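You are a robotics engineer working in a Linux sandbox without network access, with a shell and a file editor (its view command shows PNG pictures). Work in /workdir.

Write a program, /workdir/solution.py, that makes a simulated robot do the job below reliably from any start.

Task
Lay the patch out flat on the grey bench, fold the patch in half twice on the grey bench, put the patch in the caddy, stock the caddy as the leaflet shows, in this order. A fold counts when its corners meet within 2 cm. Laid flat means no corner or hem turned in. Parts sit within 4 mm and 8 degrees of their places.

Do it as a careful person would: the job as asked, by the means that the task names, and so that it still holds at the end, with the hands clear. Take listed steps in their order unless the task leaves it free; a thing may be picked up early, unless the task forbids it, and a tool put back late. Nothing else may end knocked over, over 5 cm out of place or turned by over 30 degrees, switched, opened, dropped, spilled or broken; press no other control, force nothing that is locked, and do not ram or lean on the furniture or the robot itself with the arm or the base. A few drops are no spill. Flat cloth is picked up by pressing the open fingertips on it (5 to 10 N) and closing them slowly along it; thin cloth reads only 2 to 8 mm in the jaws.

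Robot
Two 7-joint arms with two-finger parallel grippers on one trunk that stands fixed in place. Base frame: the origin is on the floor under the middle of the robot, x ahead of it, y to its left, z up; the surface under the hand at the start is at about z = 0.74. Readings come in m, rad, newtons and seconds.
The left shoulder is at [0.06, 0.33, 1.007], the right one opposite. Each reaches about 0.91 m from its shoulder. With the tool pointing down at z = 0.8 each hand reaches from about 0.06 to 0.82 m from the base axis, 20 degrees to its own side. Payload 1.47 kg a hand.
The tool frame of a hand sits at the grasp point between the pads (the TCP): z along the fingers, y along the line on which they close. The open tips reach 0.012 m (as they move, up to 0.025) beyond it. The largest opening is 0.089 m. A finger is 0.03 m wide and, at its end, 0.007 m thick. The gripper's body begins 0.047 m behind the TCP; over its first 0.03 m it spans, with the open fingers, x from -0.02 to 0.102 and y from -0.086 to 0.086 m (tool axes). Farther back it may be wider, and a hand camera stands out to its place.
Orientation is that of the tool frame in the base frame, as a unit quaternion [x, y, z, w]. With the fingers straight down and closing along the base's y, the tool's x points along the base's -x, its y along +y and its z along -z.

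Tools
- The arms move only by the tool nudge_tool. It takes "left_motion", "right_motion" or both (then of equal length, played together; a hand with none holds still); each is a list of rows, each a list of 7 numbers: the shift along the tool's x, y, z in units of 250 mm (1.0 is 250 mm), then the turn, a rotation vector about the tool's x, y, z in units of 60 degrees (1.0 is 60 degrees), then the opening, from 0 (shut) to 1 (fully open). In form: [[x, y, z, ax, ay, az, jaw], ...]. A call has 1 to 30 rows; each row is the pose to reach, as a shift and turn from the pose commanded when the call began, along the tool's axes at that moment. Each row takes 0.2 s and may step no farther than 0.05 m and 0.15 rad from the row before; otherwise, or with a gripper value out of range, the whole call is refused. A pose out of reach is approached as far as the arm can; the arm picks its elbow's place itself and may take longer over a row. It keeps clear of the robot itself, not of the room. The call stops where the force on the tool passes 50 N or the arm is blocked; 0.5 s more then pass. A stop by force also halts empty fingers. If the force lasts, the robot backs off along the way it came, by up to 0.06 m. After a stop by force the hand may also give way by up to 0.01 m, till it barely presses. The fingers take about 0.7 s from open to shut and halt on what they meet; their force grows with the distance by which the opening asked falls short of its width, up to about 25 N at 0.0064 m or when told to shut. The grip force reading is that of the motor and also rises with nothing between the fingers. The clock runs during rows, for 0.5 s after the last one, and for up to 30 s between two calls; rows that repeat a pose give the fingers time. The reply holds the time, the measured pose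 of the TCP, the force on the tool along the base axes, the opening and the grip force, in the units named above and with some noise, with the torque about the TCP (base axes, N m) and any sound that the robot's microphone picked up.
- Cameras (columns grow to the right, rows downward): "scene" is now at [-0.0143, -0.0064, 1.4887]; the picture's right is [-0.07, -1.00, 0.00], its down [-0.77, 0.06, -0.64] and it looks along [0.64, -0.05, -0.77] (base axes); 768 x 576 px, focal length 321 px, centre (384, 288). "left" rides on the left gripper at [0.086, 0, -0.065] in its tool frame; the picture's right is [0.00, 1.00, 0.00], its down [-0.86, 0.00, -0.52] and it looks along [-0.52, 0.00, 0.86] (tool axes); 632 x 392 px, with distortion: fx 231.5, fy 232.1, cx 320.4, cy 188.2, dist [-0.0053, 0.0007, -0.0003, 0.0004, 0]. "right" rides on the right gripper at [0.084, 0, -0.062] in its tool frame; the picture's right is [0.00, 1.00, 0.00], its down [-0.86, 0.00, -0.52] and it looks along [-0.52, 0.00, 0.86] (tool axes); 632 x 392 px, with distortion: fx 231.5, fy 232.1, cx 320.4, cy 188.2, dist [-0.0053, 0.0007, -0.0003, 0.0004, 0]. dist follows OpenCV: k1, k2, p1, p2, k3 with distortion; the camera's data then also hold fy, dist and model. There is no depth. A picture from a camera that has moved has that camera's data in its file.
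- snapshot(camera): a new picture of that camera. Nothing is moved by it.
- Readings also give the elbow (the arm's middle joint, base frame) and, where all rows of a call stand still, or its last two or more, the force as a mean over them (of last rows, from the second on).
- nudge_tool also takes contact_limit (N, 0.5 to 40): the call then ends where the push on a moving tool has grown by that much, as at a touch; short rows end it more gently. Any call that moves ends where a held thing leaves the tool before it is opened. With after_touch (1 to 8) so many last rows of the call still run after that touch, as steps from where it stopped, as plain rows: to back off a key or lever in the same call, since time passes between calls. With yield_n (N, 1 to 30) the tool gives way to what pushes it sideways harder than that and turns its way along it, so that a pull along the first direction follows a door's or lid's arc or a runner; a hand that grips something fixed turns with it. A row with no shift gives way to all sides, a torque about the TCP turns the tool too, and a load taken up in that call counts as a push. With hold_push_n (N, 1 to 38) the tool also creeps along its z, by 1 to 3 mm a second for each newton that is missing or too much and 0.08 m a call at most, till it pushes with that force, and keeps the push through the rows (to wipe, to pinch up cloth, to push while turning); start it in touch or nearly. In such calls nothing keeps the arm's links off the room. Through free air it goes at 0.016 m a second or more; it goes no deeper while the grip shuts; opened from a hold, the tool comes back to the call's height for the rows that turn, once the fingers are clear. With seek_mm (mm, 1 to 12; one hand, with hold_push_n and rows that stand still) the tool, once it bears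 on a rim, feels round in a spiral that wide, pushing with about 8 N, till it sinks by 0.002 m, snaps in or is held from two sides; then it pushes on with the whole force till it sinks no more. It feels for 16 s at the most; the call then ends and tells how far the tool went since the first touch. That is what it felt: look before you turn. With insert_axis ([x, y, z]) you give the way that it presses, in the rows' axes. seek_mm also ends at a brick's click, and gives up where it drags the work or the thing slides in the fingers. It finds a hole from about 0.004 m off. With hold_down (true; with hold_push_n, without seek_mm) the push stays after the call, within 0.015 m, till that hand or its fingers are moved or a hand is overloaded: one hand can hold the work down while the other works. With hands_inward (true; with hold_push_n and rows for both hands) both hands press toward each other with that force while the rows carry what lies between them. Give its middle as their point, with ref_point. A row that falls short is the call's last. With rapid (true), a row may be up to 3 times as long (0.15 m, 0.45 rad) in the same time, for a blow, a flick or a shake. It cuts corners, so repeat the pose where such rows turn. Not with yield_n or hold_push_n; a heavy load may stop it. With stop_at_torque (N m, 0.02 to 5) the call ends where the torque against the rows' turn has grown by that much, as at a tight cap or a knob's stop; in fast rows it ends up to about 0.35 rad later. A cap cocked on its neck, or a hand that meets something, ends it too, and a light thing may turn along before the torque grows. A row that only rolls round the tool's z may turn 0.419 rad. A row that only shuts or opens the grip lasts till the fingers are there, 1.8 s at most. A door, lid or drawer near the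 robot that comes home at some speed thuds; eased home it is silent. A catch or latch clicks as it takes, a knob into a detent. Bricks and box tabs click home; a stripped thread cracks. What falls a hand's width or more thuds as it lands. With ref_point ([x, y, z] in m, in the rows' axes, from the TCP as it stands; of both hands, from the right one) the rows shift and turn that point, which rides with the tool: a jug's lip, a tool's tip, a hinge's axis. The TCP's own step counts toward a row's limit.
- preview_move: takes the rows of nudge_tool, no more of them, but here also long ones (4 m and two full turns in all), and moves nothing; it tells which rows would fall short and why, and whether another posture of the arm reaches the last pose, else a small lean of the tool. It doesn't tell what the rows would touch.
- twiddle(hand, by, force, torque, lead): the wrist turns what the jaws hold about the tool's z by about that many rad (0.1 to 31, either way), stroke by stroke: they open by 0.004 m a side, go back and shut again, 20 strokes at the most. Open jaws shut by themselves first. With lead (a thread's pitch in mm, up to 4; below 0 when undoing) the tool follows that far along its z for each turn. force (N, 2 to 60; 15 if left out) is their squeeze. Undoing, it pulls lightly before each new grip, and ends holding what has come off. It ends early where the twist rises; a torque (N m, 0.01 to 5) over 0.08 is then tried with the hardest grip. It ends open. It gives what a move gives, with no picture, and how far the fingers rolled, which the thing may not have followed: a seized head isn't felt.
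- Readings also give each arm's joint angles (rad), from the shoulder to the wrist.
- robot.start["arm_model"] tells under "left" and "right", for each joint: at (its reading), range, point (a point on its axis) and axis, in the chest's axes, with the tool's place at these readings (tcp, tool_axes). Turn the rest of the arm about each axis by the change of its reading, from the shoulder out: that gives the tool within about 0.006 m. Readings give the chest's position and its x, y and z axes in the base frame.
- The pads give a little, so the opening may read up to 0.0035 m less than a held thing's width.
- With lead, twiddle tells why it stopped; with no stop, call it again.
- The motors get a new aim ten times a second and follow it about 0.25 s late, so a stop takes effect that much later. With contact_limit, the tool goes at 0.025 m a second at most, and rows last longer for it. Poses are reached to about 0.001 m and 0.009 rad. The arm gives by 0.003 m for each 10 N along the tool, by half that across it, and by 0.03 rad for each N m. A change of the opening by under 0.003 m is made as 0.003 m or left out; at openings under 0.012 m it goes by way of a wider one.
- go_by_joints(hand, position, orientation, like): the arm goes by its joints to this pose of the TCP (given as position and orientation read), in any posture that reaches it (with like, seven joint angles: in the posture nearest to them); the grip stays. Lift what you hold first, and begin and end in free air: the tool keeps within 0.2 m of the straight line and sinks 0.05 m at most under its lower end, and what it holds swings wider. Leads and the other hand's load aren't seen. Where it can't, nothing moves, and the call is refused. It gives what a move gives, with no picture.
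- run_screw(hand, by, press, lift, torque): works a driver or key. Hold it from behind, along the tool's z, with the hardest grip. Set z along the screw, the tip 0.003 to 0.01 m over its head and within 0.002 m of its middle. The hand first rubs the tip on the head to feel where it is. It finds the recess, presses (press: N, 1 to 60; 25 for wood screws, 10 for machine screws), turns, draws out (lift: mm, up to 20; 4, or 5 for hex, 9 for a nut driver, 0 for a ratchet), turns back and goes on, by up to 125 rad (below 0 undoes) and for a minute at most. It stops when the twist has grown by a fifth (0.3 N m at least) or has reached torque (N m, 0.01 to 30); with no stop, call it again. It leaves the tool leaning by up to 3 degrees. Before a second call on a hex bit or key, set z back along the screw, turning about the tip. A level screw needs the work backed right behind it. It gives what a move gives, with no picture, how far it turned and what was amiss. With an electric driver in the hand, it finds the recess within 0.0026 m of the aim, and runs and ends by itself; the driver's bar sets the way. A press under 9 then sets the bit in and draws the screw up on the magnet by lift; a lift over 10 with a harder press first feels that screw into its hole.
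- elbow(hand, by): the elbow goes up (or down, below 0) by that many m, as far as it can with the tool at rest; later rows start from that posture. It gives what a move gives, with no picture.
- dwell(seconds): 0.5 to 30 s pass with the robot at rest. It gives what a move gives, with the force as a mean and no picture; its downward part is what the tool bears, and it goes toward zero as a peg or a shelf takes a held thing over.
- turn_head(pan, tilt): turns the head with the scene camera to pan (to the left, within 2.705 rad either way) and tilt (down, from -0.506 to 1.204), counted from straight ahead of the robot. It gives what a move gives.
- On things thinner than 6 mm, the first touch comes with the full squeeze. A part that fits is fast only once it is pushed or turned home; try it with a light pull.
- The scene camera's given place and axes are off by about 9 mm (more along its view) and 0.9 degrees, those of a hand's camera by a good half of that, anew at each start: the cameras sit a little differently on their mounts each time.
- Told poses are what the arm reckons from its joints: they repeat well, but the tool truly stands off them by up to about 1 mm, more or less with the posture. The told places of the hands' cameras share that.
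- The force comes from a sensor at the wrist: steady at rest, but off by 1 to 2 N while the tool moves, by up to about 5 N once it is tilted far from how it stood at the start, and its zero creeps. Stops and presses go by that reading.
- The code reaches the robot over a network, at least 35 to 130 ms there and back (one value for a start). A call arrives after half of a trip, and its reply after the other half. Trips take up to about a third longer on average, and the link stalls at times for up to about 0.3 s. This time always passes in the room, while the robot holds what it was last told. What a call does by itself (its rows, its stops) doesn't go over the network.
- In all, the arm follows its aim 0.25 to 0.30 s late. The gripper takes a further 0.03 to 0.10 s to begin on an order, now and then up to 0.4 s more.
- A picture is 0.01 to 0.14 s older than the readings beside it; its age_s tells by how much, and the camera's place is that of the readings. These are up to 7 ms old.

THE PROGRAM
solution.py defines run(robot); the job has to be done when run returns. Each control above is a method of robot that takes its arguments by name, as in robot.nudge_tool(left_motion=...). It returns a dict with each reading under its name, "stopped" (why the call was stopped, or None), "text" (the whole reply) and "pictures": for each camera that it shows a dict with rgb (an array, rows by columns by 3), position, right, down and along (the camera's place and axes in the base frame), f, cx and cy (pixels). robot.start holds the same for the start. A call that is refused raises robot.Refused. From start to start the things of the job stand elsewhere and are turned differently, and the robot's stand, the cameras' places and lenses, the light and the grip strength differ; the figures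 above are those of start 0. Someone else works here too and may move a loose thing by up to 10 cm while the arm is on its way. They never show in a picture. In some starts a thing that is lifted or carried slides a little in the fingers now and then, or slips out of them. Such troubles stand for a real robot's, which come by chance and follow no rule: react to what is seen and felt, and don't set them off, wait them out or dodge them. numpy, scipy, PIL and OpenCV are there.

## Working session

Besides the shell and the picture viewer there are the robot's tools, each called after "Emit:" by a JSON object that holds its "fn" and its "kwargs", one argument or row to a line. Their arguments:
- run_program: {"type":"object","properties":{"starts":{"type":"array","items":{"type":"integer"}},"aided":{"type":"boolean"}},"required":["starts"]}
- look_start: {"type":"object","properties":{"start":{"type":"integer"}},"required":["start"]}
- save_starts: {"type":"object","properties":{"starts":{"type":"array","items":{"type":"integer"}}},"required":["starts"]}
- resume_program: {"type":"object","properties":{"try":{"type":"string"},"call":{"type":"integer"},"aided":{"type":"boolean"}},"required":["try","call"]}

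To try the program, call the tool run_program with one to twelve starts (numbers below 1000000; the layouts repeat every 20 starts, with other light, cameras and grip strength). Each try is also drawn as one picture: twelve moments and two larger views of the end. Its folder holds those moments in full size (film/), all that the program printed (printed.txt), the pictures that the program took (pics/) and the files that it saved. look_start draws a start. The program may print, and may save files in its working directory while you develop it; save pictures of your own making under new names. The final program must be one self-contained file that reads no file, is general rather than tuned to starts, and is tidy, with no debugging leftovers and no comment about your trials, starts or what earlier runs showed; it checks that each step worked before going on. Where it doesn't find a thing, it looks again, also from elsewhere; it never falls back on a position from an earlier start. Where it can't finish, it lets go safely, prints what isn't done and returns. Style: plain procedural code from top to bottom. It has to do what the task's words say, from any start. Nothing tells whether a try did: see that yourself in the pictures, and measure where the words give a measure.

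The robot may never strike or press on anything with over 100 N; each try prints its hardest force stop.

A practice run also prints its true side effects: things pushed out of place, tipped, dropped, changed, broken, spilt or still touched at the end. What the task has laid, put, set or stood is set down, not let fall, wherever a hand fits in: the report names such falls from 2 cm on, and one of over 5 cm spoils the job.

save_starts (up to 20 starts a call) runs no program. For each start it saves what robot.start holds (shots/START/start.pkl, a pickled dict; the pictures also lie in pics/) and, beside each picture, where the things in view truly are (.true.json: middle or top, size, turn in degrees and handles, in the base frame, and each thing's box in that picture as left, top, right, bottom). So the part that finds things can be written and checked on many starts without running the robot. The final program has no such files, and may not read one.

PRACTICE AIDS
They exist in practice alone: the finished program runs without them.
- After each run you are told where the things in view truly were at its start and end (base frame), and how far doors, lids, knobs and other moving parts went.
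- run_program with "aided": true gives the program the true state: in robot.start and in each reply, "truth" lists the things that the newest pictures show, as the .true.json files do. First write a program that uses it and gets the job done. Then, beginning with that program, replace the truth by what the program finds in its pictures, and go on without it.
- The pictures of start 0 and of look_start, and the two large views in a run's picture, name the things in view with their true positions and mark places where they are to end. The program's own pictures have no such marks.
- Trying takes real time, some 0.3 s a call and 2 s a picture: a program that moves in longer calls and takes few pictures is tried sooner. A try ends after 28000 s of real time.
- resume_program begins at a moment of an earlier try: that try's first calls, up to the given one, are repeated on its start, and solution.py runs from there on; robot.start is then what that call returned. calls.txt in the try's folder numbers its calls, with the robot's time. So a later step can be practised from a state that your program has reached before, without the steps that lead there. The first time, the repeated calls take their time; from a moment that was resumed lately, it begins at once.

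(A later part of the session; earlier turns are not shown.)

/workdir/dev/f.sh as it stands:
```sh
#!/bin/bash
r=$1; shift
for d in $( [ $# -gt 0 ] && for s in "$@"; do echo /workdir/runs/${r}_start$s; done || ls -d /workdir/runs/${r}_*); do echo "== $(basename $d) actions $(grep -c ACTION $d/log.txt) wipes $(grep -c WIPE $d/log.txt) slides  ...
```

```bash
cd /workdir; dev/f.sh 054 | cut -c1-330
```

```text
== 054_start200 actions 7 wipes 1 slides 4 resurveys 0 seeks 0 real ( 2037)  hang 0.002 hang 0.0095 0.0025 0.0025 R 0.0032 9.8 L 0.0025 22.3 R 0.0045 22.2
FOLD0 334x312 area 1013 gaps [6 6 7 4]
GAPS fold1 max 318 pairs 4 52 748 | SHAPE 169x317 area 516 gaps [7 3 5 6]
GAPS turned max 315 pairs 4 51 75 | SHAPE 318x168 area 514 gaps [6 9 4 5]
GAPS fold2 max 6 pairs 5 26 756 | SHAPE 171x158 area 257 gaps [5 7 6 4]
GAPS tray max 9 pairs 5 27 762 | SHAPE 151x167 area 244 gaps [6 3 5 5]
== 054_start201 actions 10 wipes 4 slides 5 resurveys 0 seeks 0 real ( 2761)  hang 0.0067 hang 0.0056 0.0025 0.0025 R 0.0028 10.0 L 0.0025 22.4 R 0.0048 13.0
 244.6 ( 972) r [4842, 3128, 77] [-6.0, 28.0, -2.0] F[1.2, -9, 7.0] w36 g6.7 q[1.1, 1.4, , 4, -5, 1.2, 1.4] ri
FOLD0 337x315 area 1028 gaps [5 8 5 6]
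GAPS fold1 max 318 pairs 5 5 752 | SHAPE 317x169 area 521 gaps [7 5 4 2]
GAPS turned max 316 pairs 5 5 751 | SHAPE 316x17 area 515 gaps [7 5 3 5]
GAPS fold2 max 9 pairs 4 26 755 | SHAPE 17x16 area 263 gaps [3 7 4 5]
GAPS tray max 9 pairs 6 26 762 | SHAPE 166x153 area 244 gaps [3 5 5 2]
== 054_start202 actions 8 wipes 2 slides 5 resurveys 0 seeks 1 real ( 2650)  hang 0.0024 0.0029 0.0024 hang 0.0024 hang 0.0072 0.0024 0.0024 R 0.0024 28.1 L 0.0024 28.6 R 0.0041 27.6
FOLD0 314x335 area 1012 gaps [8 4 7 6]
GAPS fold1 max 348 pairs 32 52 754 | SHAPE 169x343 area 530 gaps [15 7 8 16]
STAGE AGAIN 0
FOLD0 313x334 area 1003 gaps [12 4 5 9]
GAPS fold1 max 316 pairs 10 51 751 | SHAPE 317x168 area 515 gaps [7 6 4 3]
GAPS turned max 313 pairs 9 5 751 | SHAPE 315x169 area 511 gaps [7 6 3 5]
GAPS fold2 max 7 pairs 2 26 758 | SHAPE 171x159 area 257 gaps [6 8 5 5]
GAPS tray max 7 pairs 3 25 764 | SHAPE 166x154 area 243 gaps [4 5 4 4]
== 054_start204 actions 5 wipes 1 slides 5 resurveys 0 seeks 1 real ( 2029)  hang 0.002 0.0024 0.0024 R 0.0028 13.4 L 0.0024 28.3 R 0.004 28.2
FOLD0 335x316 area 1029 gaps [6 6 1 4]
GAPS fold1 max 318 pairs 9 5 751 | SHAPE 17x317 area 520 gaps [7 3 3 9]
GAPS turned max 316 pairs 9 51 751 | SHAPE 317x17 area 518 gaps [7 6 3 4]
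GAPS fold2 max 27 pairs 23 26 76 | SHAPE 163x173 area 267 gaps [9 4 6 9]
GAPS tray max 26 pairs 24 27 766 | SHAPE 159x172 area 254 gaps [1 3 5 1 ]
== 054_start205 actions 4 wipes 1 slides 5 resurveys 0 seeks 0 real ( 1787)  hang 0.0027 0.0024 0.0024 R 0.0027 6.6 L 0.0024 27.9 R 0.0048 18.3
FOLD0 336x316 area 1022 gaps [7 8 7 8]
GAPS fold1 max 315 pairs 6 5 749 | SHAPE 169x317 area 517 gaps [7 4 2 8]
GAPS turned max 313 pairs 6 5 749 | SHAPE 316x169 area 516 gaps [7 9 3 3]
GAPS fold2 max 10 pairs 7 26 756 | SHAPE 17x158 area 258 gaps [5 6 3 6]
GAPS tray max 11 pairs 8 27 761 | SHAPE 155x167 area 250 gaps [7 3 3 6]
== 054_start206 actions 3 wipes 1 slides 6 resurveys 0 seeks 4 real ( 1761)  hang 0.008 0.0023 0.0027 R 0.0023 23.9 L 0.0023 24.0 R 0.0044 23.4
FOLD0 312x333 area 1012 gaps [4 6 4 5]
GAPS fold1 max 318 pairs 4 52 749 | SHAPE 169x314 area 513 gaps [6 3 2 6]
GAPS turned max 315 pairs 3 51 748 | SHAPE 316x167 area 511 gaps [5 7 3 4]
GAPS fold2 max 9 pairs 3 27 755 | SHAPE 157x169 area 259 gaps [4 4 5 4]
GAPS tray max 9 pairs 5 26 76 | SHAPE 166x154 area 245 gaps [4 4 3 6]
== 054_start209 actions 3 wipes 1 slides 5 resurveys 0 seeks 0 real ( 1750)  hang 0.0016 0.0024 0.0024 R 0.0024 26.0 L 0.0032 6.3 R 0.0044 26.3
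FOLD0 337x313 area 1023 gaps [6 9 4 5]
GAPS fold1 max 311 pairs 15 5 758 | SHAPE 315x169 area 511 gaps [7 8 3 6]
GAPS turned max 310 pairs 15 49 759 | SHAPE 317x169 area 510 gaps [7 1 3 7]
GAPS fold2 max 26 pairs 20 25 766 | SHAPE 158x17 area 258 gaps [9 4 5 4]
GAPS tray max 33 pairs 24 27 773 | SHAPE 158x171 area 254 gaps [12 3 6 11]
== 054_start210 actions 6 wipes 2 slides 4 resurveys 0 seeks 0 real ( 2195)  hang 0.0047 0.0025 0.0025 R 0.0032 11.9 L 0.0025 28.3 R 0.0043 27.6
FOLD0 315x336 area 1026 gaps [7 8 6 6]
GAPS fold1 max 337 pairs 2 51 748 | SHAPE 158x336 area 515 gaps [6 4 2 6]
GAPS turned max 336 pairs 2 5 748 | SHAPE 336x159 area 513 gaps [6 7 3 5]
GAPS fold2 max 9 pairs 3 26 756 | SHAPE 161x168 area 258 gaps [5 6 4 6]
GAPS tray max 8 pairs 3 26 762 | SHAPE 158x162 area 245 gaps [4 6 5 4]
== 054_start214 actions 19 wipes 7 slides 5 resurveys 0 seeks 0 real ( 4010)  hang 0.0028 0.0024 0.0024 hang 0.0028 hang 0.01 hang 0.0024 0.0024 0.0024 hang 0.0024 0.0024 0.0024
FOLD0 337x314 area 1021 gaps [6 8 3 6]
GAPS fold1 max 318 pairs 4 51 757 | SHAPE 17x318 area 518 gaps [8 13 4 5]
STAGE AGAIN 0
 398.9 ( 1387) r [6741, 1812, 7722] [-4.0, 28.0, -2.0] F[-7, -1.0, 7.6] w72 g2.4 q[8, 1.4, -1, 4, -4, 1.0, 1.0
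FOLD0 315x335 area 1027 gaps [3 7 4 4]
GAPS fold1 max 339 pairs 6 52 751 | SHAPE 161x337 area 517 gaps [8 5 3 6]
GAPS turned max 338 pairs 6 5 751 | SHAPE 336x161 area 507 gaps [8 8 6 8]
GAPS fold2 max 334 pairs 11 5 751 | SHAPE 333x16 area 508 gaps [8 6 4 7]
STAGE AGAIN 1
FOLD0 336x316 area 1027 gaps [3 11 5 7]
GAPS fold1 max 317 pairs 8 51 754 | SHAPE 169x316 area 517 gaps [4 3 3 5]
GAPS turned max 315 pairs 9 5 755 | SHAPE 317x169 area 514 gaps [5 5 3 5]
Traceback (most recent call last):
== 054_start215 actions 17 wipes 4 slides 12 resurveys 0 seeks 0 real ( 4028)  hang 0.0043 0.0024 0.0024 R 0.0024 28.1 L 0.0024 27.7 hang 0.0024 hang 0.0019 0.0024 0.0024 R 0.0029 12.9 L 0.0024 28.0 hang 0.0029
FOLD0 336x314 area 1014 gaps [6 5 2 1 ]
GAPS fold1 max 318 pairs 5 5 75 | SHAPE 171x316 area 520 gaps [6 2 4 6]
GAPS turned max 313 pairs 5 5 751 | SHAPE 315x169 area 514 gaps [6 8 3 4]
GAPS fold2 max 10 pairs 6 27 757 | SHAPE 171x16 area 265 gaps [4 6 4 4]
GAPS tray max 10 pairs 6 26 756 | SHAPE None
STAGE AGAIN 0
FOLD0 338x315 area 1023 gaps [9 3 14 7]
GAPS fold1 max 317 pairs 9 51 755 | SHAPE 168x318 area 518 gaps [6 3 3 6]
GAPS turned max 313 pairs 8 51 754 | SHAPE 317x169 area 512 gaps [9 8 3 7]
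GAPS fold2 max 10 pairs 8 26 756 | SHAPE 172x16 area 262 gaps [4 6 6 7]
GAPS tray max 10 pairs 8 26 756 | SHAPE None
STAGE AGAIN 1
Traceback (most recent call last):
== 054_start216 actions 4 wipes 1 slides 5 resurveys 0 seeks 1 real ( 1885)  hang 0.0021 0.0024 0.0024 R 0.0024 27.9 L 0.0024 28.1 R 0.0045 27.3
FOLD0 314x332 area 1010 gaps [6 6 5 8]
GAPS fold1 max 316 pairs 3 51 749 | SHAPE 316x169 area 515 gaps [9 6 3 5]
GAPS turned max 313 pairs 3 5 75 | SHAPE 316x169 area 508 gaps [8 9 5 7]
GAPS fold2 max 6 pairs 5 26 756 | SHAPE 17x158 area 257 gaps [4 7 5 6]
GAPS tray max 6 pairs 5 26 762 | SHAPE 166x155 area 246 gaps [3 6 3 5]
== 054_start219 actions 11 wipes 1 slides 4 resurveys 0 seeks 0 real ( 2520)  hang 0.0032 hang 0.0024 0.0024 0.0024 R 0.0032 8.4 L 0.0028 11.7 R 0.0044 28.3
FOLD0 337x317 area 1027 gaps [4 8 7 7]
GAPS fold1 max 317 pairs 12 51 752 | SHAPE 17x32 area 521 gaps [7 4 3 6]
GAPS turned max 315 pairs 12 5 752 | SHAPE 318x17 area 517 gaps [7 6 4 3]
GAPS fold2 max 13 pairs 10 26 754 | SHAPE 171x158 area 260 gaps [3 6 4 5]
GAPS tray max 12 pairs 11 26 763 | SHAPE 168x155 area 247 gaps [6 7 4 5]
```

```bash
cd /workdir; for s in 214 215; do echo == $s; grep -h 'GAPS slide\|STAGE\|PLACE' runs/054_start$s/log.txt | cut -c1-280; done; grep -h -B3 -A3 'out of reach' runs/054_start214/log.txt | cut -c1-700
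```

```text
== 214
PLACE [0.55989834 0.2052742 ] 0.07
STAGE flat 239.6 0.99
STAGE AGAIN 0
STAGE flat 693.9 0.99
STAGE strip 751.2
GAPS slide [-0.0663  0.0308] -9.3 [[0.3437, 0.2177], [0.3782, 0.3715]] [[0.345, 0.224, 0.741], [0.675, 0.167, 0.742], [0.678, 0.166, 0.746], [0.349, 0.224, 0.745]] 0.29250319999999996 0.22
GAPS slide [-0.0116  0.0031] -3.9 [[0.2937, 0.2287], [0.3153, 0.3824]] [[0.3, 0.23, 0.731], [0.628, 0.207, 0.742], [0.631, 0.207, 0.746], [0.3, 0.231, 0.741]] 0.29250319999999996 0.22
GAPS slide [-0.0101  0.0024] -3.4 [[0.2926, 0.2279], [0.3131, 0.3821]] [[0.299, 0.23, 0.731], [0.627, 0.209, 0.742], [0.63, 0.209, 0.746], [0.299, 0.231, 0.741]] 0.29250319999999996 0.22
GAPS slide [-0.0081  0.002 ] -3.1 [[0.2917, 0.2272], [0.3101, 0.3814]] [[0.298, 0.229, 0.73], [0.626, 0.211, 0.742], [0.63, 0.21, 0.746], [0.297, 0.231, 0.741]] 0.29250319999999996 0.22
STAGE AGAIN 1
STAGE flat 1286.4 0.99
STAGE strip 1344.2
GAPS slide [-0.0635  0.0061] -3.3 [[0.3509, 0.2231], [0.3615, 0.387]] [[0.351, 0.223, 0.741], [0.353, 0.223, 0.748], [0.665, 0.205, 0.755], [0.66, 0.21, 0.75]] 0.29250319999999996 0.22
STAGE end 1355.7 False ['eyelet tin', 'needle case', 'twine spool', 'beeswax block', 'pole splint', 'seam sealer bottle', 'patch tape roll']
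== 215
PLACE [0.44181523 0.315924  ] 0.09448888888888891
STAGE flat 288.2 0.98
STAGE strip 342.4
GAPS slide [-0.0627  0.0047] -2.7 [[0.2529, 0.2228], [0.2613, 0.3887]] [[0.561, 0.208, 0.745], [0.563, 0.21, 0.741], [0.25, 0.224, 0.741], [0.255, 0.224, 0.743]] 0.19430800000000004 0.22
GAPS slide [-0.0013 -0.0005] 0.2 [[0.1966, 0.2199], [0.1947, 0.3845]] [[0.506, 0.221, 0.745], [0.508, 0.223, 0.741], [0.203, 0.219, 0.722], [0.198, 0.22, 0.733]] 0.19430800000000004 0.22
STAGE square 395.9
GAPS slide [-0.0576  0.0092] 0.6 [[0.2528, 0.21], [0.2511, 0.3786]] [[0.252, 0.212, 0.741], [0.251, 0.216, 0.742], [0.253, 0.212, 0.743], [0.256, 0.21, 0.748]] 0.19430800000000004 0.22
GAPS slide [-0.0574  0.0088] 0.3 [[0.2506, 0.2107], [0.2529, 0.3785]] [[0.252, 0.212, 0.741], [0.251, 0.216, 0.742], [0.253, 0.212, 0.743], [0.256, 0.21, 0.748]] 0.19430800000000004 0.22
GAPS slide [-0.0413  0.0063] -0.1 [[0.2348, 0.2138], [0.2364, 0.3818]] [[0.236, 0.215, 0.741], [0.234, 0.219, 0.742], [0.236, 0.215, 0.743], [0.239, 0.213, 0.748]] 0.19430800000000004 0.22
GAPS slide [-0.0304  0.0043] 4.4 [[0.2305, 0.2097], [0.2195, 0.3765]] [[0.231, 0.211, 0.741], [0.229, 0.215, 0.742], [0.232, 0.211, 0.743], [0.235, 0.209, 0.748]] 0.19430800000000004 0.22
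STAGE AGAIN 0
PLACE [0.30415961 0.29677287] 0.09448888888888891
STAGE flat 1168.2 0.98
STAGE strip 1224.0
GAPS slide [-0.0616  0.0522] -16.7 [[0.2362, 0.2169], [0.2888, 0.3754]] [[0.24, 0.224, 0.752], [0.248, 0.223, 0.751], [0.537, 0.127, 0.741], [0.534, 0.131, 0.743]] 0.19430800000000004 0.22
GAPS slide [-0.0013  0.0004] -0.5 [[0.1928, 0.2211], [0.1985, 0.3864]] [[0.192, 0.228, 0.741], [0.198, 0.23, 0.741], [0.506, 0.218, 0.741], [0.502, 0.221, 0.743]] 0.19430800000000004 0.22
STAGE square 1278.2
GAPS slide [-0.055  -0.0081] 2.7 [[0.2555, 0.2246], [0.2433, 0.3907]] [[0.254, 0.228, 0.752], [0.253, 0.23, 0.75], [0.257, 0.221, 0.748], [0.254, 0.226, 0.742]] 0.19430800000000004 0.22
GAPS slide [-0.0389 -0.0064] 2.5 [[0.2377, 0.2231], [0.229, 0.3893]] [[0.238, 0.227, 0.751], [0.237, 0.229, 0.75], [0.24, 0.22, 0.747], [0.238, 0.226, 0.742]] 0.19430800000000004 0.22
GAPS slide [-0.0393 -0.0063] 2.4 [[0.2393, 0.2232], [0.2281, 0.3899]] [[0.238, 0.227, 0.751], [0.237, 0.229, 0.75], [0.24, 0.22, 0.747], [0.238, 0.226, 0.742]] 0.19430800000000004 0.22
GAPS slide [-0.0384 -0.006 ] 2.4 [[0.2373, 0.2229], [0.2281, 0.3895]] [[0.237, 0.227, 0.751], [0.236, 0.229, 0.75], [0.24, 0.22, 0.747], [0.238, 0.226, 0.742]] 0.19430800000000004 0.22
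STAGE AGAIN 1
PLACE [0.30073301 0.30442003] 0.09448888888888891
STAGE end 1451.9 False ['eyelet tin', 'needle case', 'twine spool', 'beeswax block', 'pole splint', 'seam sealer bottle', 'patch tape roll']
 393.9 ( 1362)  r [0.6641, 0.1653, 0.8489] [-5.0, 27.0, -2.0] F[0.0, 0.5, 0.4] w0.0356 g0.0 q[0.8, 1.1, -0.1, 0.8, -0.4, 0.9, 1.1] l [0.6946, 0.3818, 0.8453] [-5.0, -0.0, -0.0] F[-0.1, 0.1, 0.4] w0.036 g0.1 q[0.0, 0.7, -0.1, 1.4, 0.1, 1.0, -0.2]
 395.4 ( 1366)  r [0.6661, 0.1647, 0.7764] [-5.0, 28.0, -2.0] F[-0.2, 0.4, 0.9] w0.0356 g0.2 q[0.8, 1.2, -0.1, 0.8, -0.4, 0.8, 1.1] l [0.6928, 0.3821, 0.773] [-4.0, 0.0, -0.0] F[-0.2, 0.3, 1.9] w0.036 g0.1 q[0.0, 0.8, -0.1, 1.5, 0.1, 0.9, -0.2]
 396.7 ( 1372)  r [0.67, 0.1651, 0.772] [-5.0, 28.0, -2.0] F[-0.9, 0.2, 3.7] w0.0356 g0.3 q[0.8, 1.2, -0.1, 0.8, -0.4, 0.8, 1.1]
 398.9 ( 1387)  r [0.6741, 0.1812, 0.7722] [-4.0, 28.0, -2.0] F[-0.7, -1.0, 7.6] w0.0072 g2.4 q[0.8, 1.4, -0.1, 0.4, -0.4, 1.0, 1.0] right hand out of reach, approached as far as the arm can: row 8 (row 8: the arm is stretched; short by 0.0 m and 0.0 rad)
 400.1 ( 1394)  l [0.6928, 0.3818, 0.7709] [-4.0, 0.0, -0.0] F[-0.3, 0.3, 3.8] w0.036 g0.3 q[0.0, 0.8, -0.1, 1.5, 0.1, 0.9, -0.2]
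 402.4 ( 1433)  l [0.6929, 0.365, 0.7714] [-4.0, 0.0, 0.0] F[0.3, 1.9, 6.9] w0.0056 g16.9 q[0.0, 0.8, -0.1, 1.5, 0.1, 0.9, -0.2]
 403.7 ( 1452)  r [0.6733, 0.1814, 0.7903] [-4.0, 28.0, -2.0] F[-0.1, 0.1, 0.8] w0.0024 g23.6 q[0.8, 1.5, -0.1, 0.3, -0.3, 1.1, 1.0] l [0.6912, 0.3642, 0.7917] [-4.0, 0.0, 0.0] F[0.0, 0.3, 0.2] w0.0052 g16.0 q[0.0, 0.8, -0.1, 1.5, 0.1, 0.9, -0.2]
```

```bash
cd /workdir; for s in 204 209 219; do echo == $s; grep -h 'GAPS\|FOLD\|GATHER\|FLAT' runs/054_start$s/log.txt | grep -A40 -B1 FOLD0 | cut -c1-280; done
```

```text
== 204
FLAT? area 0.1029 [0.33  0.301 0.328 0.309] [0.006 0.006 0.01  0.004] [6. 1. 1. 3.] 0.99 [0.335 0.307 0.336 0.316]
FOLD0 box [0.335 0.316 0.335 0.316] area 0.1029 hems [0.328 0.306 0.334 0.315] gaps [0.006 0.006 0.01  0.004]
FOLD1 [0.4411 0.099 ] [0.4524 0.4098] [[0.284, 0.42, 0.746], [0.618, 0.4, 0.741], [0.61, 0.093, 0.741], [0.274, 0.104, 0.743]]
GATHER 0.0024 0.0024
GAPS hang [[13, -9, -1], [10, -316, 0], [4, -312, 0]] max 316 pairs 16 0.07 0.954
GAPS drawn [[0, -6, -7], [0, -319, -7], [-1, -317, -3]] max 319 pairs 9 0.48 0.765
GAPS fold1 [[0, -5, -7], [0, -318, -7], [-1, -316, -3]] max 318 pairs 9 0.5 0.751
GAPS turned [[5, 0, -7], [316, -10, -7], [314, -10, -4]] max 316 pairs 9 0.51 0.751
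FOLD2 scene error [[0.0117, -0.0109], [0.0094, -0.012]]
GAPS slide [-0.0585  0.002 ] -1.6 [[0.2987, 0.2225], [0.3059, 0.3876]] [[0.298, 0.226, 0.748], [0.303, 0.226, 0.741], [0.614, 0.216, 0.741], [0.612, 0.216, 0.744]] 0.24370320000000004 0.22
GAPS slide [-0.001   0.0001] -0.2 [[0.2428, 0.2205], [0.2467, 0.3863]] [[0.245, 0.223, 0.741], [0.252, 0.224, 0.734], [0.559, 0.222, 0.741], [0.557, 0.221, 0.745]] 0.24370320000000004 0.22
GATHER scoop right 0.0028 13.4
GATHER scoop left 0.0024 28.3
GAPS hang [[4, -1, -10], [3, 16, -323], [15, -1, -311]] max 323 pairs 24 0.06 0.987
GAPS true [[0.499, 0.228, 0.88], [0.503, 0.227, 0.871], [0.303, 0.227, 0.741], [0.312, 0.211, 0.741]] free [[0.3079, 0.2089], [0.3044, 0.3725]] [[0.0651, -0.0117], [0.0577, -0.0138]]
GAPS true [[0.38, 0.21, 0.843], [0.392, 0.212, 0.841], [0.301, 0.228, 0.741], [0.309, 0.212, 0.741]] free [[0.3056, 0.2092], [0.3081, 0.3729]] [[0.0628, -0.0113], [0.0614, -0.0134]]
GAPS fold2 [[10, -2, -3], [-8, 18, -5], [4, -1, -7]] max 27 pairs 23 0.26 0.76
GAPS slide [-0.0563  0.0101] -0.9 [[0.2941, 0.2112], [0.3059, 0.3804]] [[0.301, 0.213, 0.748], [0.311, 0.211, 0.745], [0.293, 0.231, 0.743], [0.305, 0.212, 0.741]] 0.24370320000000004 0.22
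GAPS slide [-0.0196  0.0023] 0.8 [[0.2592, 0.2166], [0.2674, 0.3855]] [[0.266, 0.219, 0.747], [0.277, 0.217, 0.745], [0.258, 0.236, 0.743], [0.27, 0.218, 0.741]] 0.24370320000000004 0.22
GAPS slide [-0.0004  0.0002] -1.2 [[0.2383, 0.2216], [0.25, 0.3908]] [[0.245, 0.223, 0.744], [0.256, 0.221, 0.743], [0.24, 0.24, 0.73], [0.251, 0.222, 0.736]] 0.24370320000000004 0.22
GAPS slid [[11, -2, -1], [-5, 17, -14], [6, -1, -8]] max 28 pairs 22 0.26 0.759
GATHER scoop right 0.004 28.2
GAPS carried [[5, -7, -7], [-15, 13, -12], [0, -3, -8]] max 29 pairs 22 0.08 1.085
GAPS tray [[8, -4, -2], [-8, 13, -8], [5, -10, -9]] max 26 pairs 24 0.27 0.766
GAPS end [[8, -4, -2], [-9, 13, -8], [4, -9, -9]] max 26 pairs 25 0.27 0.766
GAPS fetched [[11, -4, 0], [-2, 7, 0], [24, 34, 0]] max 42 pairs 37 0.16 0.8
== 209
FLAT? area 0.1023 [0.323 0.307 0.329 0.306] [0.006 0.009 0.004 0.005] [1. 9. 1. 1.] 0.98 [0.329 0.306 0.335 0.312]
FOLD0 box [0.337 0.313 0.337 0.313] area 0.1023 hems [0.329 0.31  0.332 0.308] gaps [0.006 0.009 0.004 0.005]
FOLD1 [0.4607 0.082 ] [0.4748 0.3914] [[0.626, 0.074, 0.741], [0.297, 0.09, 0.749], [0.305, 0.396, 0.741], [0.64, 0.386, 0.741]]
GATHER 0.0024 0.0024
GAPS hang [[-7, -5, 2], [17, 302, -1], [23, 291, 15]] max 308 pairs 20 0.09 0.953
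GAPS drawn [[1, 2, 6], [3, 311, -4], [18, 311, -4]] max 312 pairs 15 0.47 0.761
GAPS fold1 [[1, 3, 6], [0, 311, -4], [15, 311, -4]] max 311 pairs 15 0.5 0.758
GAPS turned [[-3, 1, 6], [-309, 9, -4], [-309, 24, -4]] max 310 pairs 15 0.49 0.759
FOLD2 scene error [[0.0024, 0.0167], [0.0111, 0.0223]]
GAPS slide [-0.0622  0.0034] -1.1 [[0.3025, 0.2345], [0.3095, 0.4038]] [[0.611, 0.23, 0.745], [0.608, 0.231, 0.751], [0.302, 0.239, 0.741], [0.302, 0.254, 0.741]] 0.24378000000000002 0.23463630000000005
GAPS slide [-0.0007  0.0006] 0.1 [[0.2428, 0.2338], [0.2461, 0.4031]] [[0.552, 0.237, 0.745], [0.549, 0.238, 0.751], [0.248, 0.238, 0.726], [0.249, 0.254, 0.723]] 0.24378000000000002 0.23463630000000005
GATHER scoop right 0.0024 26.0
GATHER scoop left 0.0032 6.3
GAPS hang [[7, -8, 7], [-10, 13, 311], [-7, 31, 295]] max 311 pairs 24 0.07 0.985
GAPS true [[0.301, 0.234, 0.742], [0.306, 0.225, 0.741], [0.498, 0.25, 0.874], [0.501, 0.267, 0.857]] free [[0.3016, 0.2316], [0.2853, 0.3821]] [[0.0588, -0.0022], [0.0392, -0.021]]
GAPS true [[0.298, 0.235, 0.743], [0.303, 0.225, 0.741], [0.369, 0.23, 0.84], [0.376, 0.249, 0.825]] free [[0.2978, 0.2312], [0.2899, 0.3826]] [[0.055, -0.0026], [0.0438, -0.0205]]
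GAPS fold2 [[3, -8, -2], [2, -6, 3], [12, 16, 1]] max 26 pairs 20 0.25 0.766
GAPS slide [-0.0466  0.0074] -0.1 [[0.2895, 0.2274], [0.2912, 0.3956]] [[0.29, 0.237, 0.743], [0.293, 0.229, 0.741], [0.292, 0.231, 0.746], [0.302, 0.253, 0.744]] 0.24378000000000002 0.23463630000000005
GAPS slide [-0.0085  0.0015] 0.4 [[0.2516, 0.2326], [0.2529, 0.3999]] [[0.254, 0.241, 0.738], [0.259, 0.234, 0.734], [0.255, 0.235, 0.746], [0.265, 0.257, 0.744]] 0.24378000000000002 0.23463630000000005
GAPS slide [0.0002 0.0014] -0.5 [[0.2428, 0.2339], [0.2444, 0.4013]] [[0.249, 0.243, 0.73], [0.255, 0.235, 0.729], [0.246, 0.236, 0.738], [0.257, 0.258, 0.74]] 0.24378000000000002 0.23463630000000005
GAPS slid [[6, -8, -1], [-3, -7, 8], [8, 15, 10]] max 26 pairs 20 0.25 0.766
GATHER scoop right 0.0044 26.3
GAPS carried [[5, -6, 4], [6, -4, 7], [1, 0, -18]] max 26 pairs 18 0.09 1.082
GAPS tray [[2, -10, -2], [2, -1, 6], [12, 21, 2]] max 33 pairs 24 0.27 0.773
GAPS end [[2, -10, -2], [2, -1, 6], [12, 21, 2]] max 33 pairs 24 0.27 0.773
GAPS fetched [[30, 37, 0], [-1, -18, 0], [11, 11, 6]] max 63 pairs 48 0.18 0.795
== 219
FLAT? area 0.1027 [0.327 0.306 0.324 0.313] [0.004 0.008 0.007 0.007] [10.  9.  1.  2.] 0.98 [0.329 0.31  0.331 0.316]
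FOLD0 box [0.337 0.317 0.337 0.317] area 0.1027 hems [0.332 0.306 0.333 0.311] gaps [0.004 0.008 0.007 0.007]
FOLD1 [0.5071 0.0392] [0.522  0.3472] [[0.344, 0.04, 0.75], [0.673, 0.032, 0.749], [0.689, 0.341, 0.741], [0.358, 0.356, 0.742]]
GATHER 0.0024 0.0024
GAPS hang [[23, 7, 4], [13, 314, -2], [12, 313, -1]] max 314 pairs 24 0.07 0.952
GAPS drawn [[-1, 4, -11], [-3, 317, -11], [0, 317, -5]] max 317 pairs 12 0.48 0.764
GAPS fold1 [[-1, 4, -11], [-3, 317, -11], [0, 317, -5]] max 317 pairs 12 0.51 0.752
GAPS turned [[-4, -1, -11], [-314, 14, -11], [-313, 16, -5]] max 315 pairs 12 0.5 0.752
FOLD2 scene error [[0.0019, 0.0049], [0.0025, 0.0017]]
GAPS slide [-0.0606  0.0006] -2.2 [[0.3492, 0.2257], [0.3582, 0.3903]] [[0.663, 0.215, 0.752], [0.659, 0.214, 0.741], [0.349, 0.229, 0.741], [0.35, 0.231, 0.747]] 0.29297999999999996 0.22
GAPS slide [-0.0017 -0.0005] 0.5 [[0.2941, 0.2192], [0.2953, 0.3841]] [[0.609, 0.224, 0.752], [0.606, 0.223, 0.741], [0.296, 0.221, 0.732], [0.294, 0.223, 0.741]] 0.29297999999999996 0.22
GATHER scoop right 0.0032 8.4
GATHER scoop left 0.0028 11.7
GAPS hang [[-26, 4, 6], [-18, -9, 316], [-16, -10, 314]] max 317 pairs 27 0.06 0.986
GAPS true [[0.356, 0.226, 0.741], [0.362, 0.231, 0.755], [0.552, 0.227, 0.875], [0.554, 0.226, 0.873]] free [[0.3549, 0.2233], [0.3577, 0.3887]] [[0.0608, 0.0041], [0.0624, 0.0045]]
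GAPS true [[0.357, 0.225, 0.741], [0.362, 0.231, 0.755], [0.429, 0.229, 0.842], [0.43, 0.23, 0.843]] free [[0.357, 0.2227], [0.3544, 0.3879]] [[0.0629, 0.0035], [0.0592, 0.0038]]
GAPS fold2 [[3, 5, 8], [4, -1, 9], [6, 0, 11]] max 13 pairs 10 0.26 0.754
GAPS slide [-0.0578 -0.0054] 0.7 [[0.3535, 0.2244], [0.348, 0.3939]] [[0.352, 0.224, 0.741], [0.355, 0.229, 0.749], [0.356, 0.223, 0.75], [0.358, 0.224, 0.752]] 0.29297999999999996 0.22
GAPS slide [ 0.0005 -0.0028] 0.8 [[0.2956, 0.2218], [0.2894, 0.3867]] [[0.301, 0.219, 0.728], [0.295, 0.224, 0.74], [0.297, 0.218, 0.742], [0.298, 0.219, 0.747]] 0.29297999999999996 0.22
GAPS slid [[-6, 5, 12], [-4, -1, 14], [-3, 0, 19]] max 19 pairs 14 0.25 0.754
GATHER scoop right 0.0044 28.3
GAPS carried [[-1, 2, 0], [5, -2, 4], [7, -3, 3]] max 10 pairs 2 0.08 1.086
GAPS tray [[-1, 6, 9], [1, 2, 9], [5, 3, 11]] max 12 pairs 11 0.26 0.763
GAPS end [[-1, 6, 9], [1, 2, 9], [5, 3, 11]] max 12 pairs 11 0.26 0.763
```

```bash
cd /workdir; awk '/STAGE square/{f=1} f{print; n++} n>42{exit}' runs/054_start215/log.txt | cut -c1-330; echo; awk '/STAGE strip/{f=1} f{print; n++} n>32{exit}' runs/054_start214/log.txt | cut -c1-250
```

```text
STAGE square 395.9
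 400.9 ( 1297)  r [0.5381, -0.2691, 0.8846] [-90.0, -0.0, -0.0] F[0.1, 0.3, -0.1] w0.0871 g0.0 q[0.1, 0.1, 0.0, 2.1, -0.0, 0.9, 1.7]
PIC 26 seat
CADDY [ 0.4251 -0.3801  0.1613] 0.48
SEAT eyelet tin [ 0.0004 -0.0087] 0.39 0.0 {'name': 'eyelet tin', 'centre': [0.535, -0.107, 0.76], 'size': [0.033, 0.033, 0.041], 'yaw': -13.0, 'tilt': 0, 'foot_top_z': [0.74, 0.781]}
SOCKET [ 0.0002 -0.0008  0.    ] 0.67
 405.5 ( 1302)  r [0.3198, -0.1764, 1.0603] [45.0, 0.0, 0.0] F[0.0, 0.3, 0.0] w0.06 g0.1 q[0.5, -0.6, 0.0, 2.3, 0.0, 1.4, -0.3]
GAPS slide [-0.0576  0.0092] 0.6 [[0.2528, 0.21], [0.2511, 0.3786]] [[0.252, 0.212, 0.741], [0.251, 0.216, 0.742], [0.253, 0.212, 0.743], [0.256, 0.21, 0.748]] 0.19430800000000004 0.22
 408.1 ( 1305)  l [0.3331, 0.2979, 0.8382] [1.0, -14.0, -0.0] F[-0.7, 0.2, 1.4] w0.0799 g0.0 q[0.9, -0.4, -0.8, 2.7, -0.3, 1.0, 0.3]
 409.6 ( 1307)  l [0.3342, 0.2943, 0.7661] [1.0, -14.0, -0.0] F[-0.9, 0.2, 0.9] w0.0799 g0.1 q[1.0, -0.0, -0.9, 2.7, 0.0, 0.7, 0.1]
 411.9 ( 1313)  l [0.3341, 0.2941, 0.7631] [1.0, -14.0, -0.0] F[-0.7, 0.1, 1.3] w0.0799 g0.1 q[1.0, -0.0, -0.9, 2.7, 0.0, 0.7, 0.1]
 413.4 ( 1318)  l [0.2775, 0.3033, 0.7672] [-0.0, -14.0, 0.0] F[-0.9, -0.2, 1.1] w0.0799 g0.2 q[0.8, -0.3, -0.8, 2.9, -0.3, 0.7, 0.3]
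 414.2 ( 1320)  l [0.2778, 0.3031, 0.7674] [-0.0, -14.0, 0.0] F[-0.6, 0.1, 1.1] w0.0799 g0.0 q[0.8, -0.3, -0.8, 2.9, -0.3, 0.7, 0.3]
 415.7 ( 1323)  l [0.2767, 0.3031, 0.9296] [0.0, -12.0, 1.0] F[-0.7, 0.1, 1.0] w0.0799 g0.1 q[0.7, -0.8, -0.5, 2.7, -0.3, 1.4, 0.5]
 417.8 ( 1326)  l [0.2407, 0.3043, 1.147] [-0.0, 22.0, -0.0] F[0.4, 0.2, -0.8] w0.0888 g0.1 q[0.7, -1.3, -0.1, 2.4, -0.3, 1.7, 0.5]
PIC 27 see [[0.252, 0.212, 0.741], [0.251, 0.216, 0.742], [0.253, 0.212, 0.743], [0.256, 0.21, 0.748]] 0.26 0.757
GAPS slide [-0.0574  0.0088] 0.3 [[0.2506, 0.2107], [0.2529, 0.3785]] [[0.252, 0.212, 0.741], [0.251, 0.216, 0.742], [0.253, 0.212, 0.743], [0.256, 0.21, 0.748]] 0.19430800000000004 0.22
 420.7 ( 1330)  l [0.333, 0.2962, 0.8382] [0.0, -14.0, -0.0] F[-0.7, 0.1, 1.4] w0.0799 g0.0 q[0.9, -0.3, -0.8, 2.7, -0.2, 1.0, 0.3]
 422.2 ( 1332)  l [0.3346, 0.2957, 0.7657] [0.0, -14.0, 0.0] F[-0.6, 0.4, 1.0] w0.0799 g0.1 q[0.9, -0.0, -0.8, 2.7, 0.0, 0.7, 0.1]
 424.4 ( 1339)  l [0.3336, 0.2948, 0.7621] [0.0, -14.0, -0.0] F[-0.6, 0.5, 2.4] w0.0799 g0.0 q[0.9, -0.0, -0.8, 2.7, 0.0, 0.7, 0.1]
 425.9 ( 1346)  l [0.2776, 0.3036, 0.7672] [-0.0, -14.0, 0.0] F[-0.7, 0.0, 1.4] w0.0799 g0.0 q[0.8, -0.3, -0.8, 2.9, -0.3, 0.7, 0.3]
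 426.8 ( 1347)  l [0.2781, 0.3037, 0.7672] [-0.0, -14.0, 0.0] F[-0.7, 0.0, 1.3] w0.0799 g0.1 q[0.8, -0.3, -0.8, 2.9, -0.3, 0.7, 0.3]
 428.3 ( 1350)  l [0.277, 0.3033, 0.9287] [0.0, -12.0, 2.0] F[-0.3, 0.2, 1.4] w0.0799 g0.1 q[0.7, -0.8, -0.5, 2.7, -0.3, 1.4, 0.4]
 430.4 ( 1352)  l [0.2409, 0.3047, 1.1478] [-0.0, 22.0, -0.0] F[0.5, 0.0, -0.8] w0.0888 g0.1 q[0.6, -1.3, -0.1, 2.4, -0.3, 1.7, 0.5]
PIC 28 see [[0.236, 0.215, 0.741], [0.234, 0.219, 0.742], [0.236, 0.215, 0.743], [0.239, 0.213, 0.748]] 0.27 0.756
GAPS slide [-0.0413  0.0063] -0.1 [[0.2348, 0.2138], [0.2364, 0.3818]] [[0.236, 0.215, 0.741], [0.234, 0.219, 0.742], [0.236, 0.215, 0.743], [0.239, 0.213, 0.748]] 0.19430800000000004 0.22
 433.2 ( 1357)  l [0.3171, 0.2977, 0.8374] [-0.0, -14.0, 0.0] F[-0.9, 0.3, 1.3] w0.0811 g0.1 q[0.8, -0.4, -0.7, 2.7, -0.3, 1.0, 0.3]
 434.7 ( 1360)  l [0.3178, 0.2973, 0.7664] [-0.0, -14.0, 0.0] F[-0.9, 0.1, 1.1] w0.0811 g0.1 q[0.9, -0.1, -0.8, 2.8, -0.1, 0.7, 0.2]
 437.6 ( 1373)  l [0.318, 0.2973, 0.7633] [-0.0, -14.0, 0.0] F[-0.7, 0.1, 1.6] w0.0785 g0.3 q[0.9, -0.1, -0.8, 2.8, -0.1, 0.7, 0.1]
 439.4 ( 1385)  l [0.2771, 0.3033, 0.7669] [-0.0, -14.0, 0.0] F[-0.5, 0.3, 1.0] w0.0811 g0.2 q[0.8, -0.3, -0.7, 2.9, -0.3, 0.7, 0.3]
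 440.3 ( 1386)  l [0.2771, 0.3033, 0.7669] [-0.0, -14.0, 0.0] F[-0.6, 0.3, 1.0] w0.0811 g0.0 q[0.8, -0.3, -0.7, 2.9, -0.3, 0.7, 0.3]
 441.8 ( 1389)  l [0.2771, 0.304, 0.9289] [0.0, -12.0, 1.0] F[-0.8, 0.1, 1.3] w0.0811 g0.1 q[0.7, -0.8, -0.5, 2.7, -0.3, 1.4, 0.4]
 443.9 ( 1392)  l [0.2406, 0.303, 1.147] [-0.0, 22.0, -0.0] F[0.4, -0.2, -0.9] w0.0871 g0.1 q[0.6, -1.3, -0.1, 2.4, -0.3, 1.7, 0.5]
PIC 29 see [[0.231, 0.211, 0.741], [0.229, 0.215, 0.742], [0.232, 0.211, 0.743], [0.235, 0.209, 0.748]] 0.26 0.756
GAPS slide [-0.0304  0.0043] 4.4 [[0.2305, 0.2097], [0.2195, 0.3765]] [[0.231, 0.211, 0.741], [0.229, 0.215, 0.742], [0.232, 0.211, 0.743], [0.235, 0.209, 0.748]] 0.19430800000000004 0.22
 446.6 ( 1398)  l [0.3065, 0.3009, 0.8384] [4.0, -14.0, -1.0] F[-0.7, 0.3, 1.3] w0.0811 g0.2 q[0.7, -0.4, -0.6, 2.8, -0.2, 1.0, 0.4]
 448.0 ( 1402)  l [0.3074, 0.2987, 0.7663] [5.0, -14.0, -1.0] F[-0.6, 0.4, 1.4] w0.0811 g0.1 q[0.8, -0.1, -0.7, 2.8, -0.1, 0.7, 0.2]
 450.3 ( 1413)  l [0.3075, 0.299, 0.763] [5.0, -14.0, -1.0] F[-0.9, 0.2, 1.4] w0.0811 g0.1 q[0.8, -0.1, -0.7, 2.8, -0.1, 0.7, 0.2]
 452.2 ( 1425)  l [0.2774, 0.3032, 0.7642] [-0.0, -14.0, -0.0] F[-0.6, 0.1, 1.3] w0.0785 g0.0 q[0.7, -0.2, -0.7, 2.9, -0.2, 0.7, 0.2]
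 453.6 ( 1436)  l [0.2774, 0.3032, 0.7654] [-0.0, -14.0, -0.0] F[-0.7, 0.1, 1.2] w0.0768 g0.0 q[0.7, -0.3, -0.7, 2.9, -0.2, 0.7, 0.2]
 455.1 ( 1442)  l [0.2766, 0.3024, 0.9287] [-0.0, -12.0, 2.0] F[-0.7, 0.2, 1.1] w0.0799 g0.1 q[0.6, -0.8, -0.4, 2.7, -0.3, 1.4, 0.4]
 457.2 ( 1445)  l [0.2405, 0.3024, 1.1475] [-0.0, 22.0, 0.0] F[0.6, -0.1, -1.0] w0.0871 g0.0 q[0.6, -1.3, -0.1, 2.4, -0.3, 1.7, 0.5]
PIC 30 see [[0.231, 0.211, 0.741], [0.229, 0.215, 0.742], [0.232, 0.211, 0.743], [0.235, 0.209, 0.748]] 0.26 0.756

STAGE strip 751.2
PIC 32 scene [[0.345, 0.224, 0.741], [0.675, 0.167, 0.742], [0.678, 0.166, 0.746], [0.349, 0.224, 0.745]] 0.5 0.751
FOLD2 scene error [[-0.001, -0.0003], [-0.0013, 0.0014]]
GAPS slide [-0.0663  0.0308] -9.3 [[0.3437, 0.2177], [0.3782, 0.3715]] [[0.345, 0.224, 0.741], [0.675, 0.167, 0.742], [0.678, 0.166, 0.746], [0.349, 0.224, 0.745]] 0.29250319999999996 0.22
 755.8 ( 2453)  l [0.5235, 0.2692, 0.835] [-9.0, -0.0, 0.0] F[0.0, 0.1, 0.8] w0.082 g0.0 q[0.7, 0.2, -0.5, 2.2, 0.2, 0.7, -0.1]
 757.2 ( 2456)  l [0.5245, 0.2682, 0.7633] [-9.0, -0.0, 0.0] F[-0.1, -0.1, 1.3] w0.082 g0.0 q[0.6, 0.4, -0.5, 2.2, 0.3, 0.6, -0.3]
 760.0 ( 2466)  l [0.5243, 0.2678, 0.7585] [-9.0, -0.0, 0.0] F[-0.3, 0.3, 1.0] w0.08 g0.1 q[0.6, 0.4, -0.5, 2.2, 0.3, 0.6, -0.3]
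 761.6 ( 2475)  l [0.4578, 0.2981, 0.7574] [0.0, 0.0, 0.0] F[0.3, 0.3, 3.5] w0.0804 g0.8 q[0.7, 0.2, -0.6, 2.5, 0.3, 0.4, -0.1]
 762.5 ( 2479)  l [0.4579, 0.298, 0.7573] [0.0, 0.0, 0.0] F[0.4, 0.4, 3.6] w0.0804 g0.2 q[0.7, 0.2, -0.6, 2.5, 0.3, 0.4, -0.1]
 763.9 ( 2482)  l [0.4579, 0.299, 0.9238] [-0.0, 0.0, 0.0] F[-0.2, 0.2, 0.9] w0.08 g0.1 q[0.7, -0.2, -0.6, 2.4, -0.2, 1.0, 0.2]
 766.1 ( 2484)  l [0.3536, 0.2983, 1.1477] [0.0, 22.0, 0.0] F[0.4, 0.5, 0.6] w0.0872 g0.1 q[0.6, -0.9, -0.2, 2.3, -0.3, 1.4, 0.4]
PIC 33 see [[0.3, 0.23, 0.731], [0.628, 0.207, 0.742], [0.631, 0.207, 0.746], [0.3, 0.231, 0.741]] 0.5 0.751
GAPS slide [-0.0116  0.0031] -3.9 [[0.2937, 0.2287], [0.3153, 0.3824]] [[0.3, 0.23, 0.731], [0.628, 0.207, 0.742], [0.631, 0.207, 0.746], [0.3, 0.231, 0.741]] 0.29250319999999996 0.22
 768.7 ( 2489)  l [0.47, 0.2946, 0.8355] [-4.0, 0.0, 0.0] F[-0.4, 0.0, 1.0] w0.0808 g0.0 q[0.7, 0.0, -0.6, 2.4, 0.0, 0.7, 0.0]
 770.1 ( 2491)  l [0.4691, 0.2933, 0.7626] [-4.0, -0.0, -0.0] F[-0.3, 0.7, 0.8] w0.0808 g0.0 q[0.7, 0.3, -0.6, 2.5, 0.3, 0.5, -0.2]
 772.4 ( 2496)  l [0.4693, 0.2935, 0.7586] [-4.0, 0.0, -0.0] F[-0.3, 0.5, 1.1] w0.0808 g0.1 q[0.7, 0.3, -0.6, 2.5, 0.3, 0.5, -0.2]
 773.2 ( 2499)  l [0.4578, 0.2958, 0.7578] [-0.0, 0.0, -0.0] F[-0.3, 0.5, 0.9] w0.0808 g0.3 q[0.7, 0.2, -0.6, 2.5, 0.3, 0.4, -0.2]
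 774.0 ( 2501)  l [0.4581, 0.296, 0.7577] [-0.0, 0.0, -0.0] F[-0.1, 0.1, 0.6] w0.0808 g0.3 q[0.7, 0.2, -0.6, 2.5, 0.3, 0.5, -0.2]
 775.6 ( 2505)  l [0.4577, 0.2967, 0.9254] [-0.0, 0.0, -0.0] F[-0.4, 0.4, 0.6] w0.0808 g0.0 q[0.8, -0.2, -0.7, 2.4, -0.2, 1.0, 0.2]
 777.8 ( 2507)  l [0.3536, 0.2966, 1.1474] [0.0, 22.0, 0.0] F[0.2, 0.6, 0.6] w0.0876 g0.1 q[0.6, -0.9, -0.2, 2.3, -0.4, 1.4, 0.5]
PIC 34 see [[0.299, 0.23, 0.731], [0.627, 0.209, 0.742], [0.63, 0.209, 0.746], [0.299, 0.231, 0.741]] 0.5 0.751
GAPS slide [-0.0101  0.0024] -3.4 [[0.2926, 0.2279], [0.3131, 0.3821]] [[0.299, 0.23, 0.731], [0.627, 0.209, 0.742], [0.63, 0.209, 0.746], [0.299, 0.231, 0.741]] 0.29250319999999996 0.22
 780.6 ( 2510)  l [0.4682, 0.2964, 0.8354] [-4.0, 0.0, 0.0] F[-0.1, -0.1, 1.1] w0.0816 g0.1 q[0.8, 0.0, -0.7, 2.4, 0.0, 0.7, 0.0]
 782.0 ( 2513)  l [0.4679, 0.2946, 0.7628] [-4.0, -0.0, -0.0] F[-0.1, 0.1, 0.8] w0.0816 g0.1 q[0.7, 0.3, -0.6, 2.5, 0.3, 0.5, -0.2]
 784.8 ( 2521)  l [0.4666, 0.2941, 0.7587] [-3.0, 0.0, -0.0] F[0.2, 0.4, 1.1] w0.08 g0.1 q[0.7, 0.3, -0.6, 2.5, 0.3, 0.5, -0.2]
 785.6 ( 2524)  l [0.4569, 0.2966, 0.7579] [-0.0, 0.0, -0.0] F[-0.1, 0.2, 1.3] w0.08 g0.1 q[0.8, 0.2, -0.6, 2.5, 0.3, 0.5, -0.2]
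 786.5 ( 2527)  l [0.4574, 0.2966, 0.7581] [-0.0, 0.0, -0.0] F[-0.3, 0.2, 1.1] w0.08 g0.2 q[0.8, 0.3, -0.6, 2.5, 0.3, 0.5, -0.2]
 787.9 ( 2531)  l [0.4577, 0.2973, 0.9252] [-0.0, 0.0, -0.0] F[-0.3, -0.2, 0.7] w0.08 g0.0 q[0.8, -0.2, -0.7, 2.4, -0.2, 1.0, 0.2]
 790.1 ( 2533)  l [0.3538, 0.2959, 1.1474] [-0.0, 21.0, -0.0] F[0.3, 0.4, 0.9] w0.0872 g0.1 q[0.7, -0.9, -0.2, 2.3, -0.4, 1.4, 0.5]
PIC 35 see [[0.298, 0.229, 0.73], [0.626, 0.211, 0.742], [0.63, 0.21, 0.746], [0.297, 0.231, 0.741]] 0.5 0.751
GAPS slide [-0.0081  0.002 ] -3.1 [[0.2917, 0.2272], [0.3101, 0.3814]] [[0.298, 0.229, 0.73], [0.626, 0.211, 0.742], [0.63, 0.21, 0.746], [0.297, 0.231, 0.741]] 0.29250319999999996 0.22
 792.9 ( 2537)  l [0.4666, 0.2972, 0.8357] [-3.0, 0.0, -0.0] F[-0.2, 0.3, 1.3] w0.0804 g0.1 q[0.9, 0.0, -0.8, 2.4, 0.0, 0.7, 0.0]
 794.3 ( 2540)  l [0.4661, 0.2958, 0.763] [-3.0, -0.0, 0.0] F[0.0, -0.2, 1.2] w0.0804 g0.0 q[0.8, 0.3, -0.6, 2.5, 0.3, 0.5, -0.2]
```

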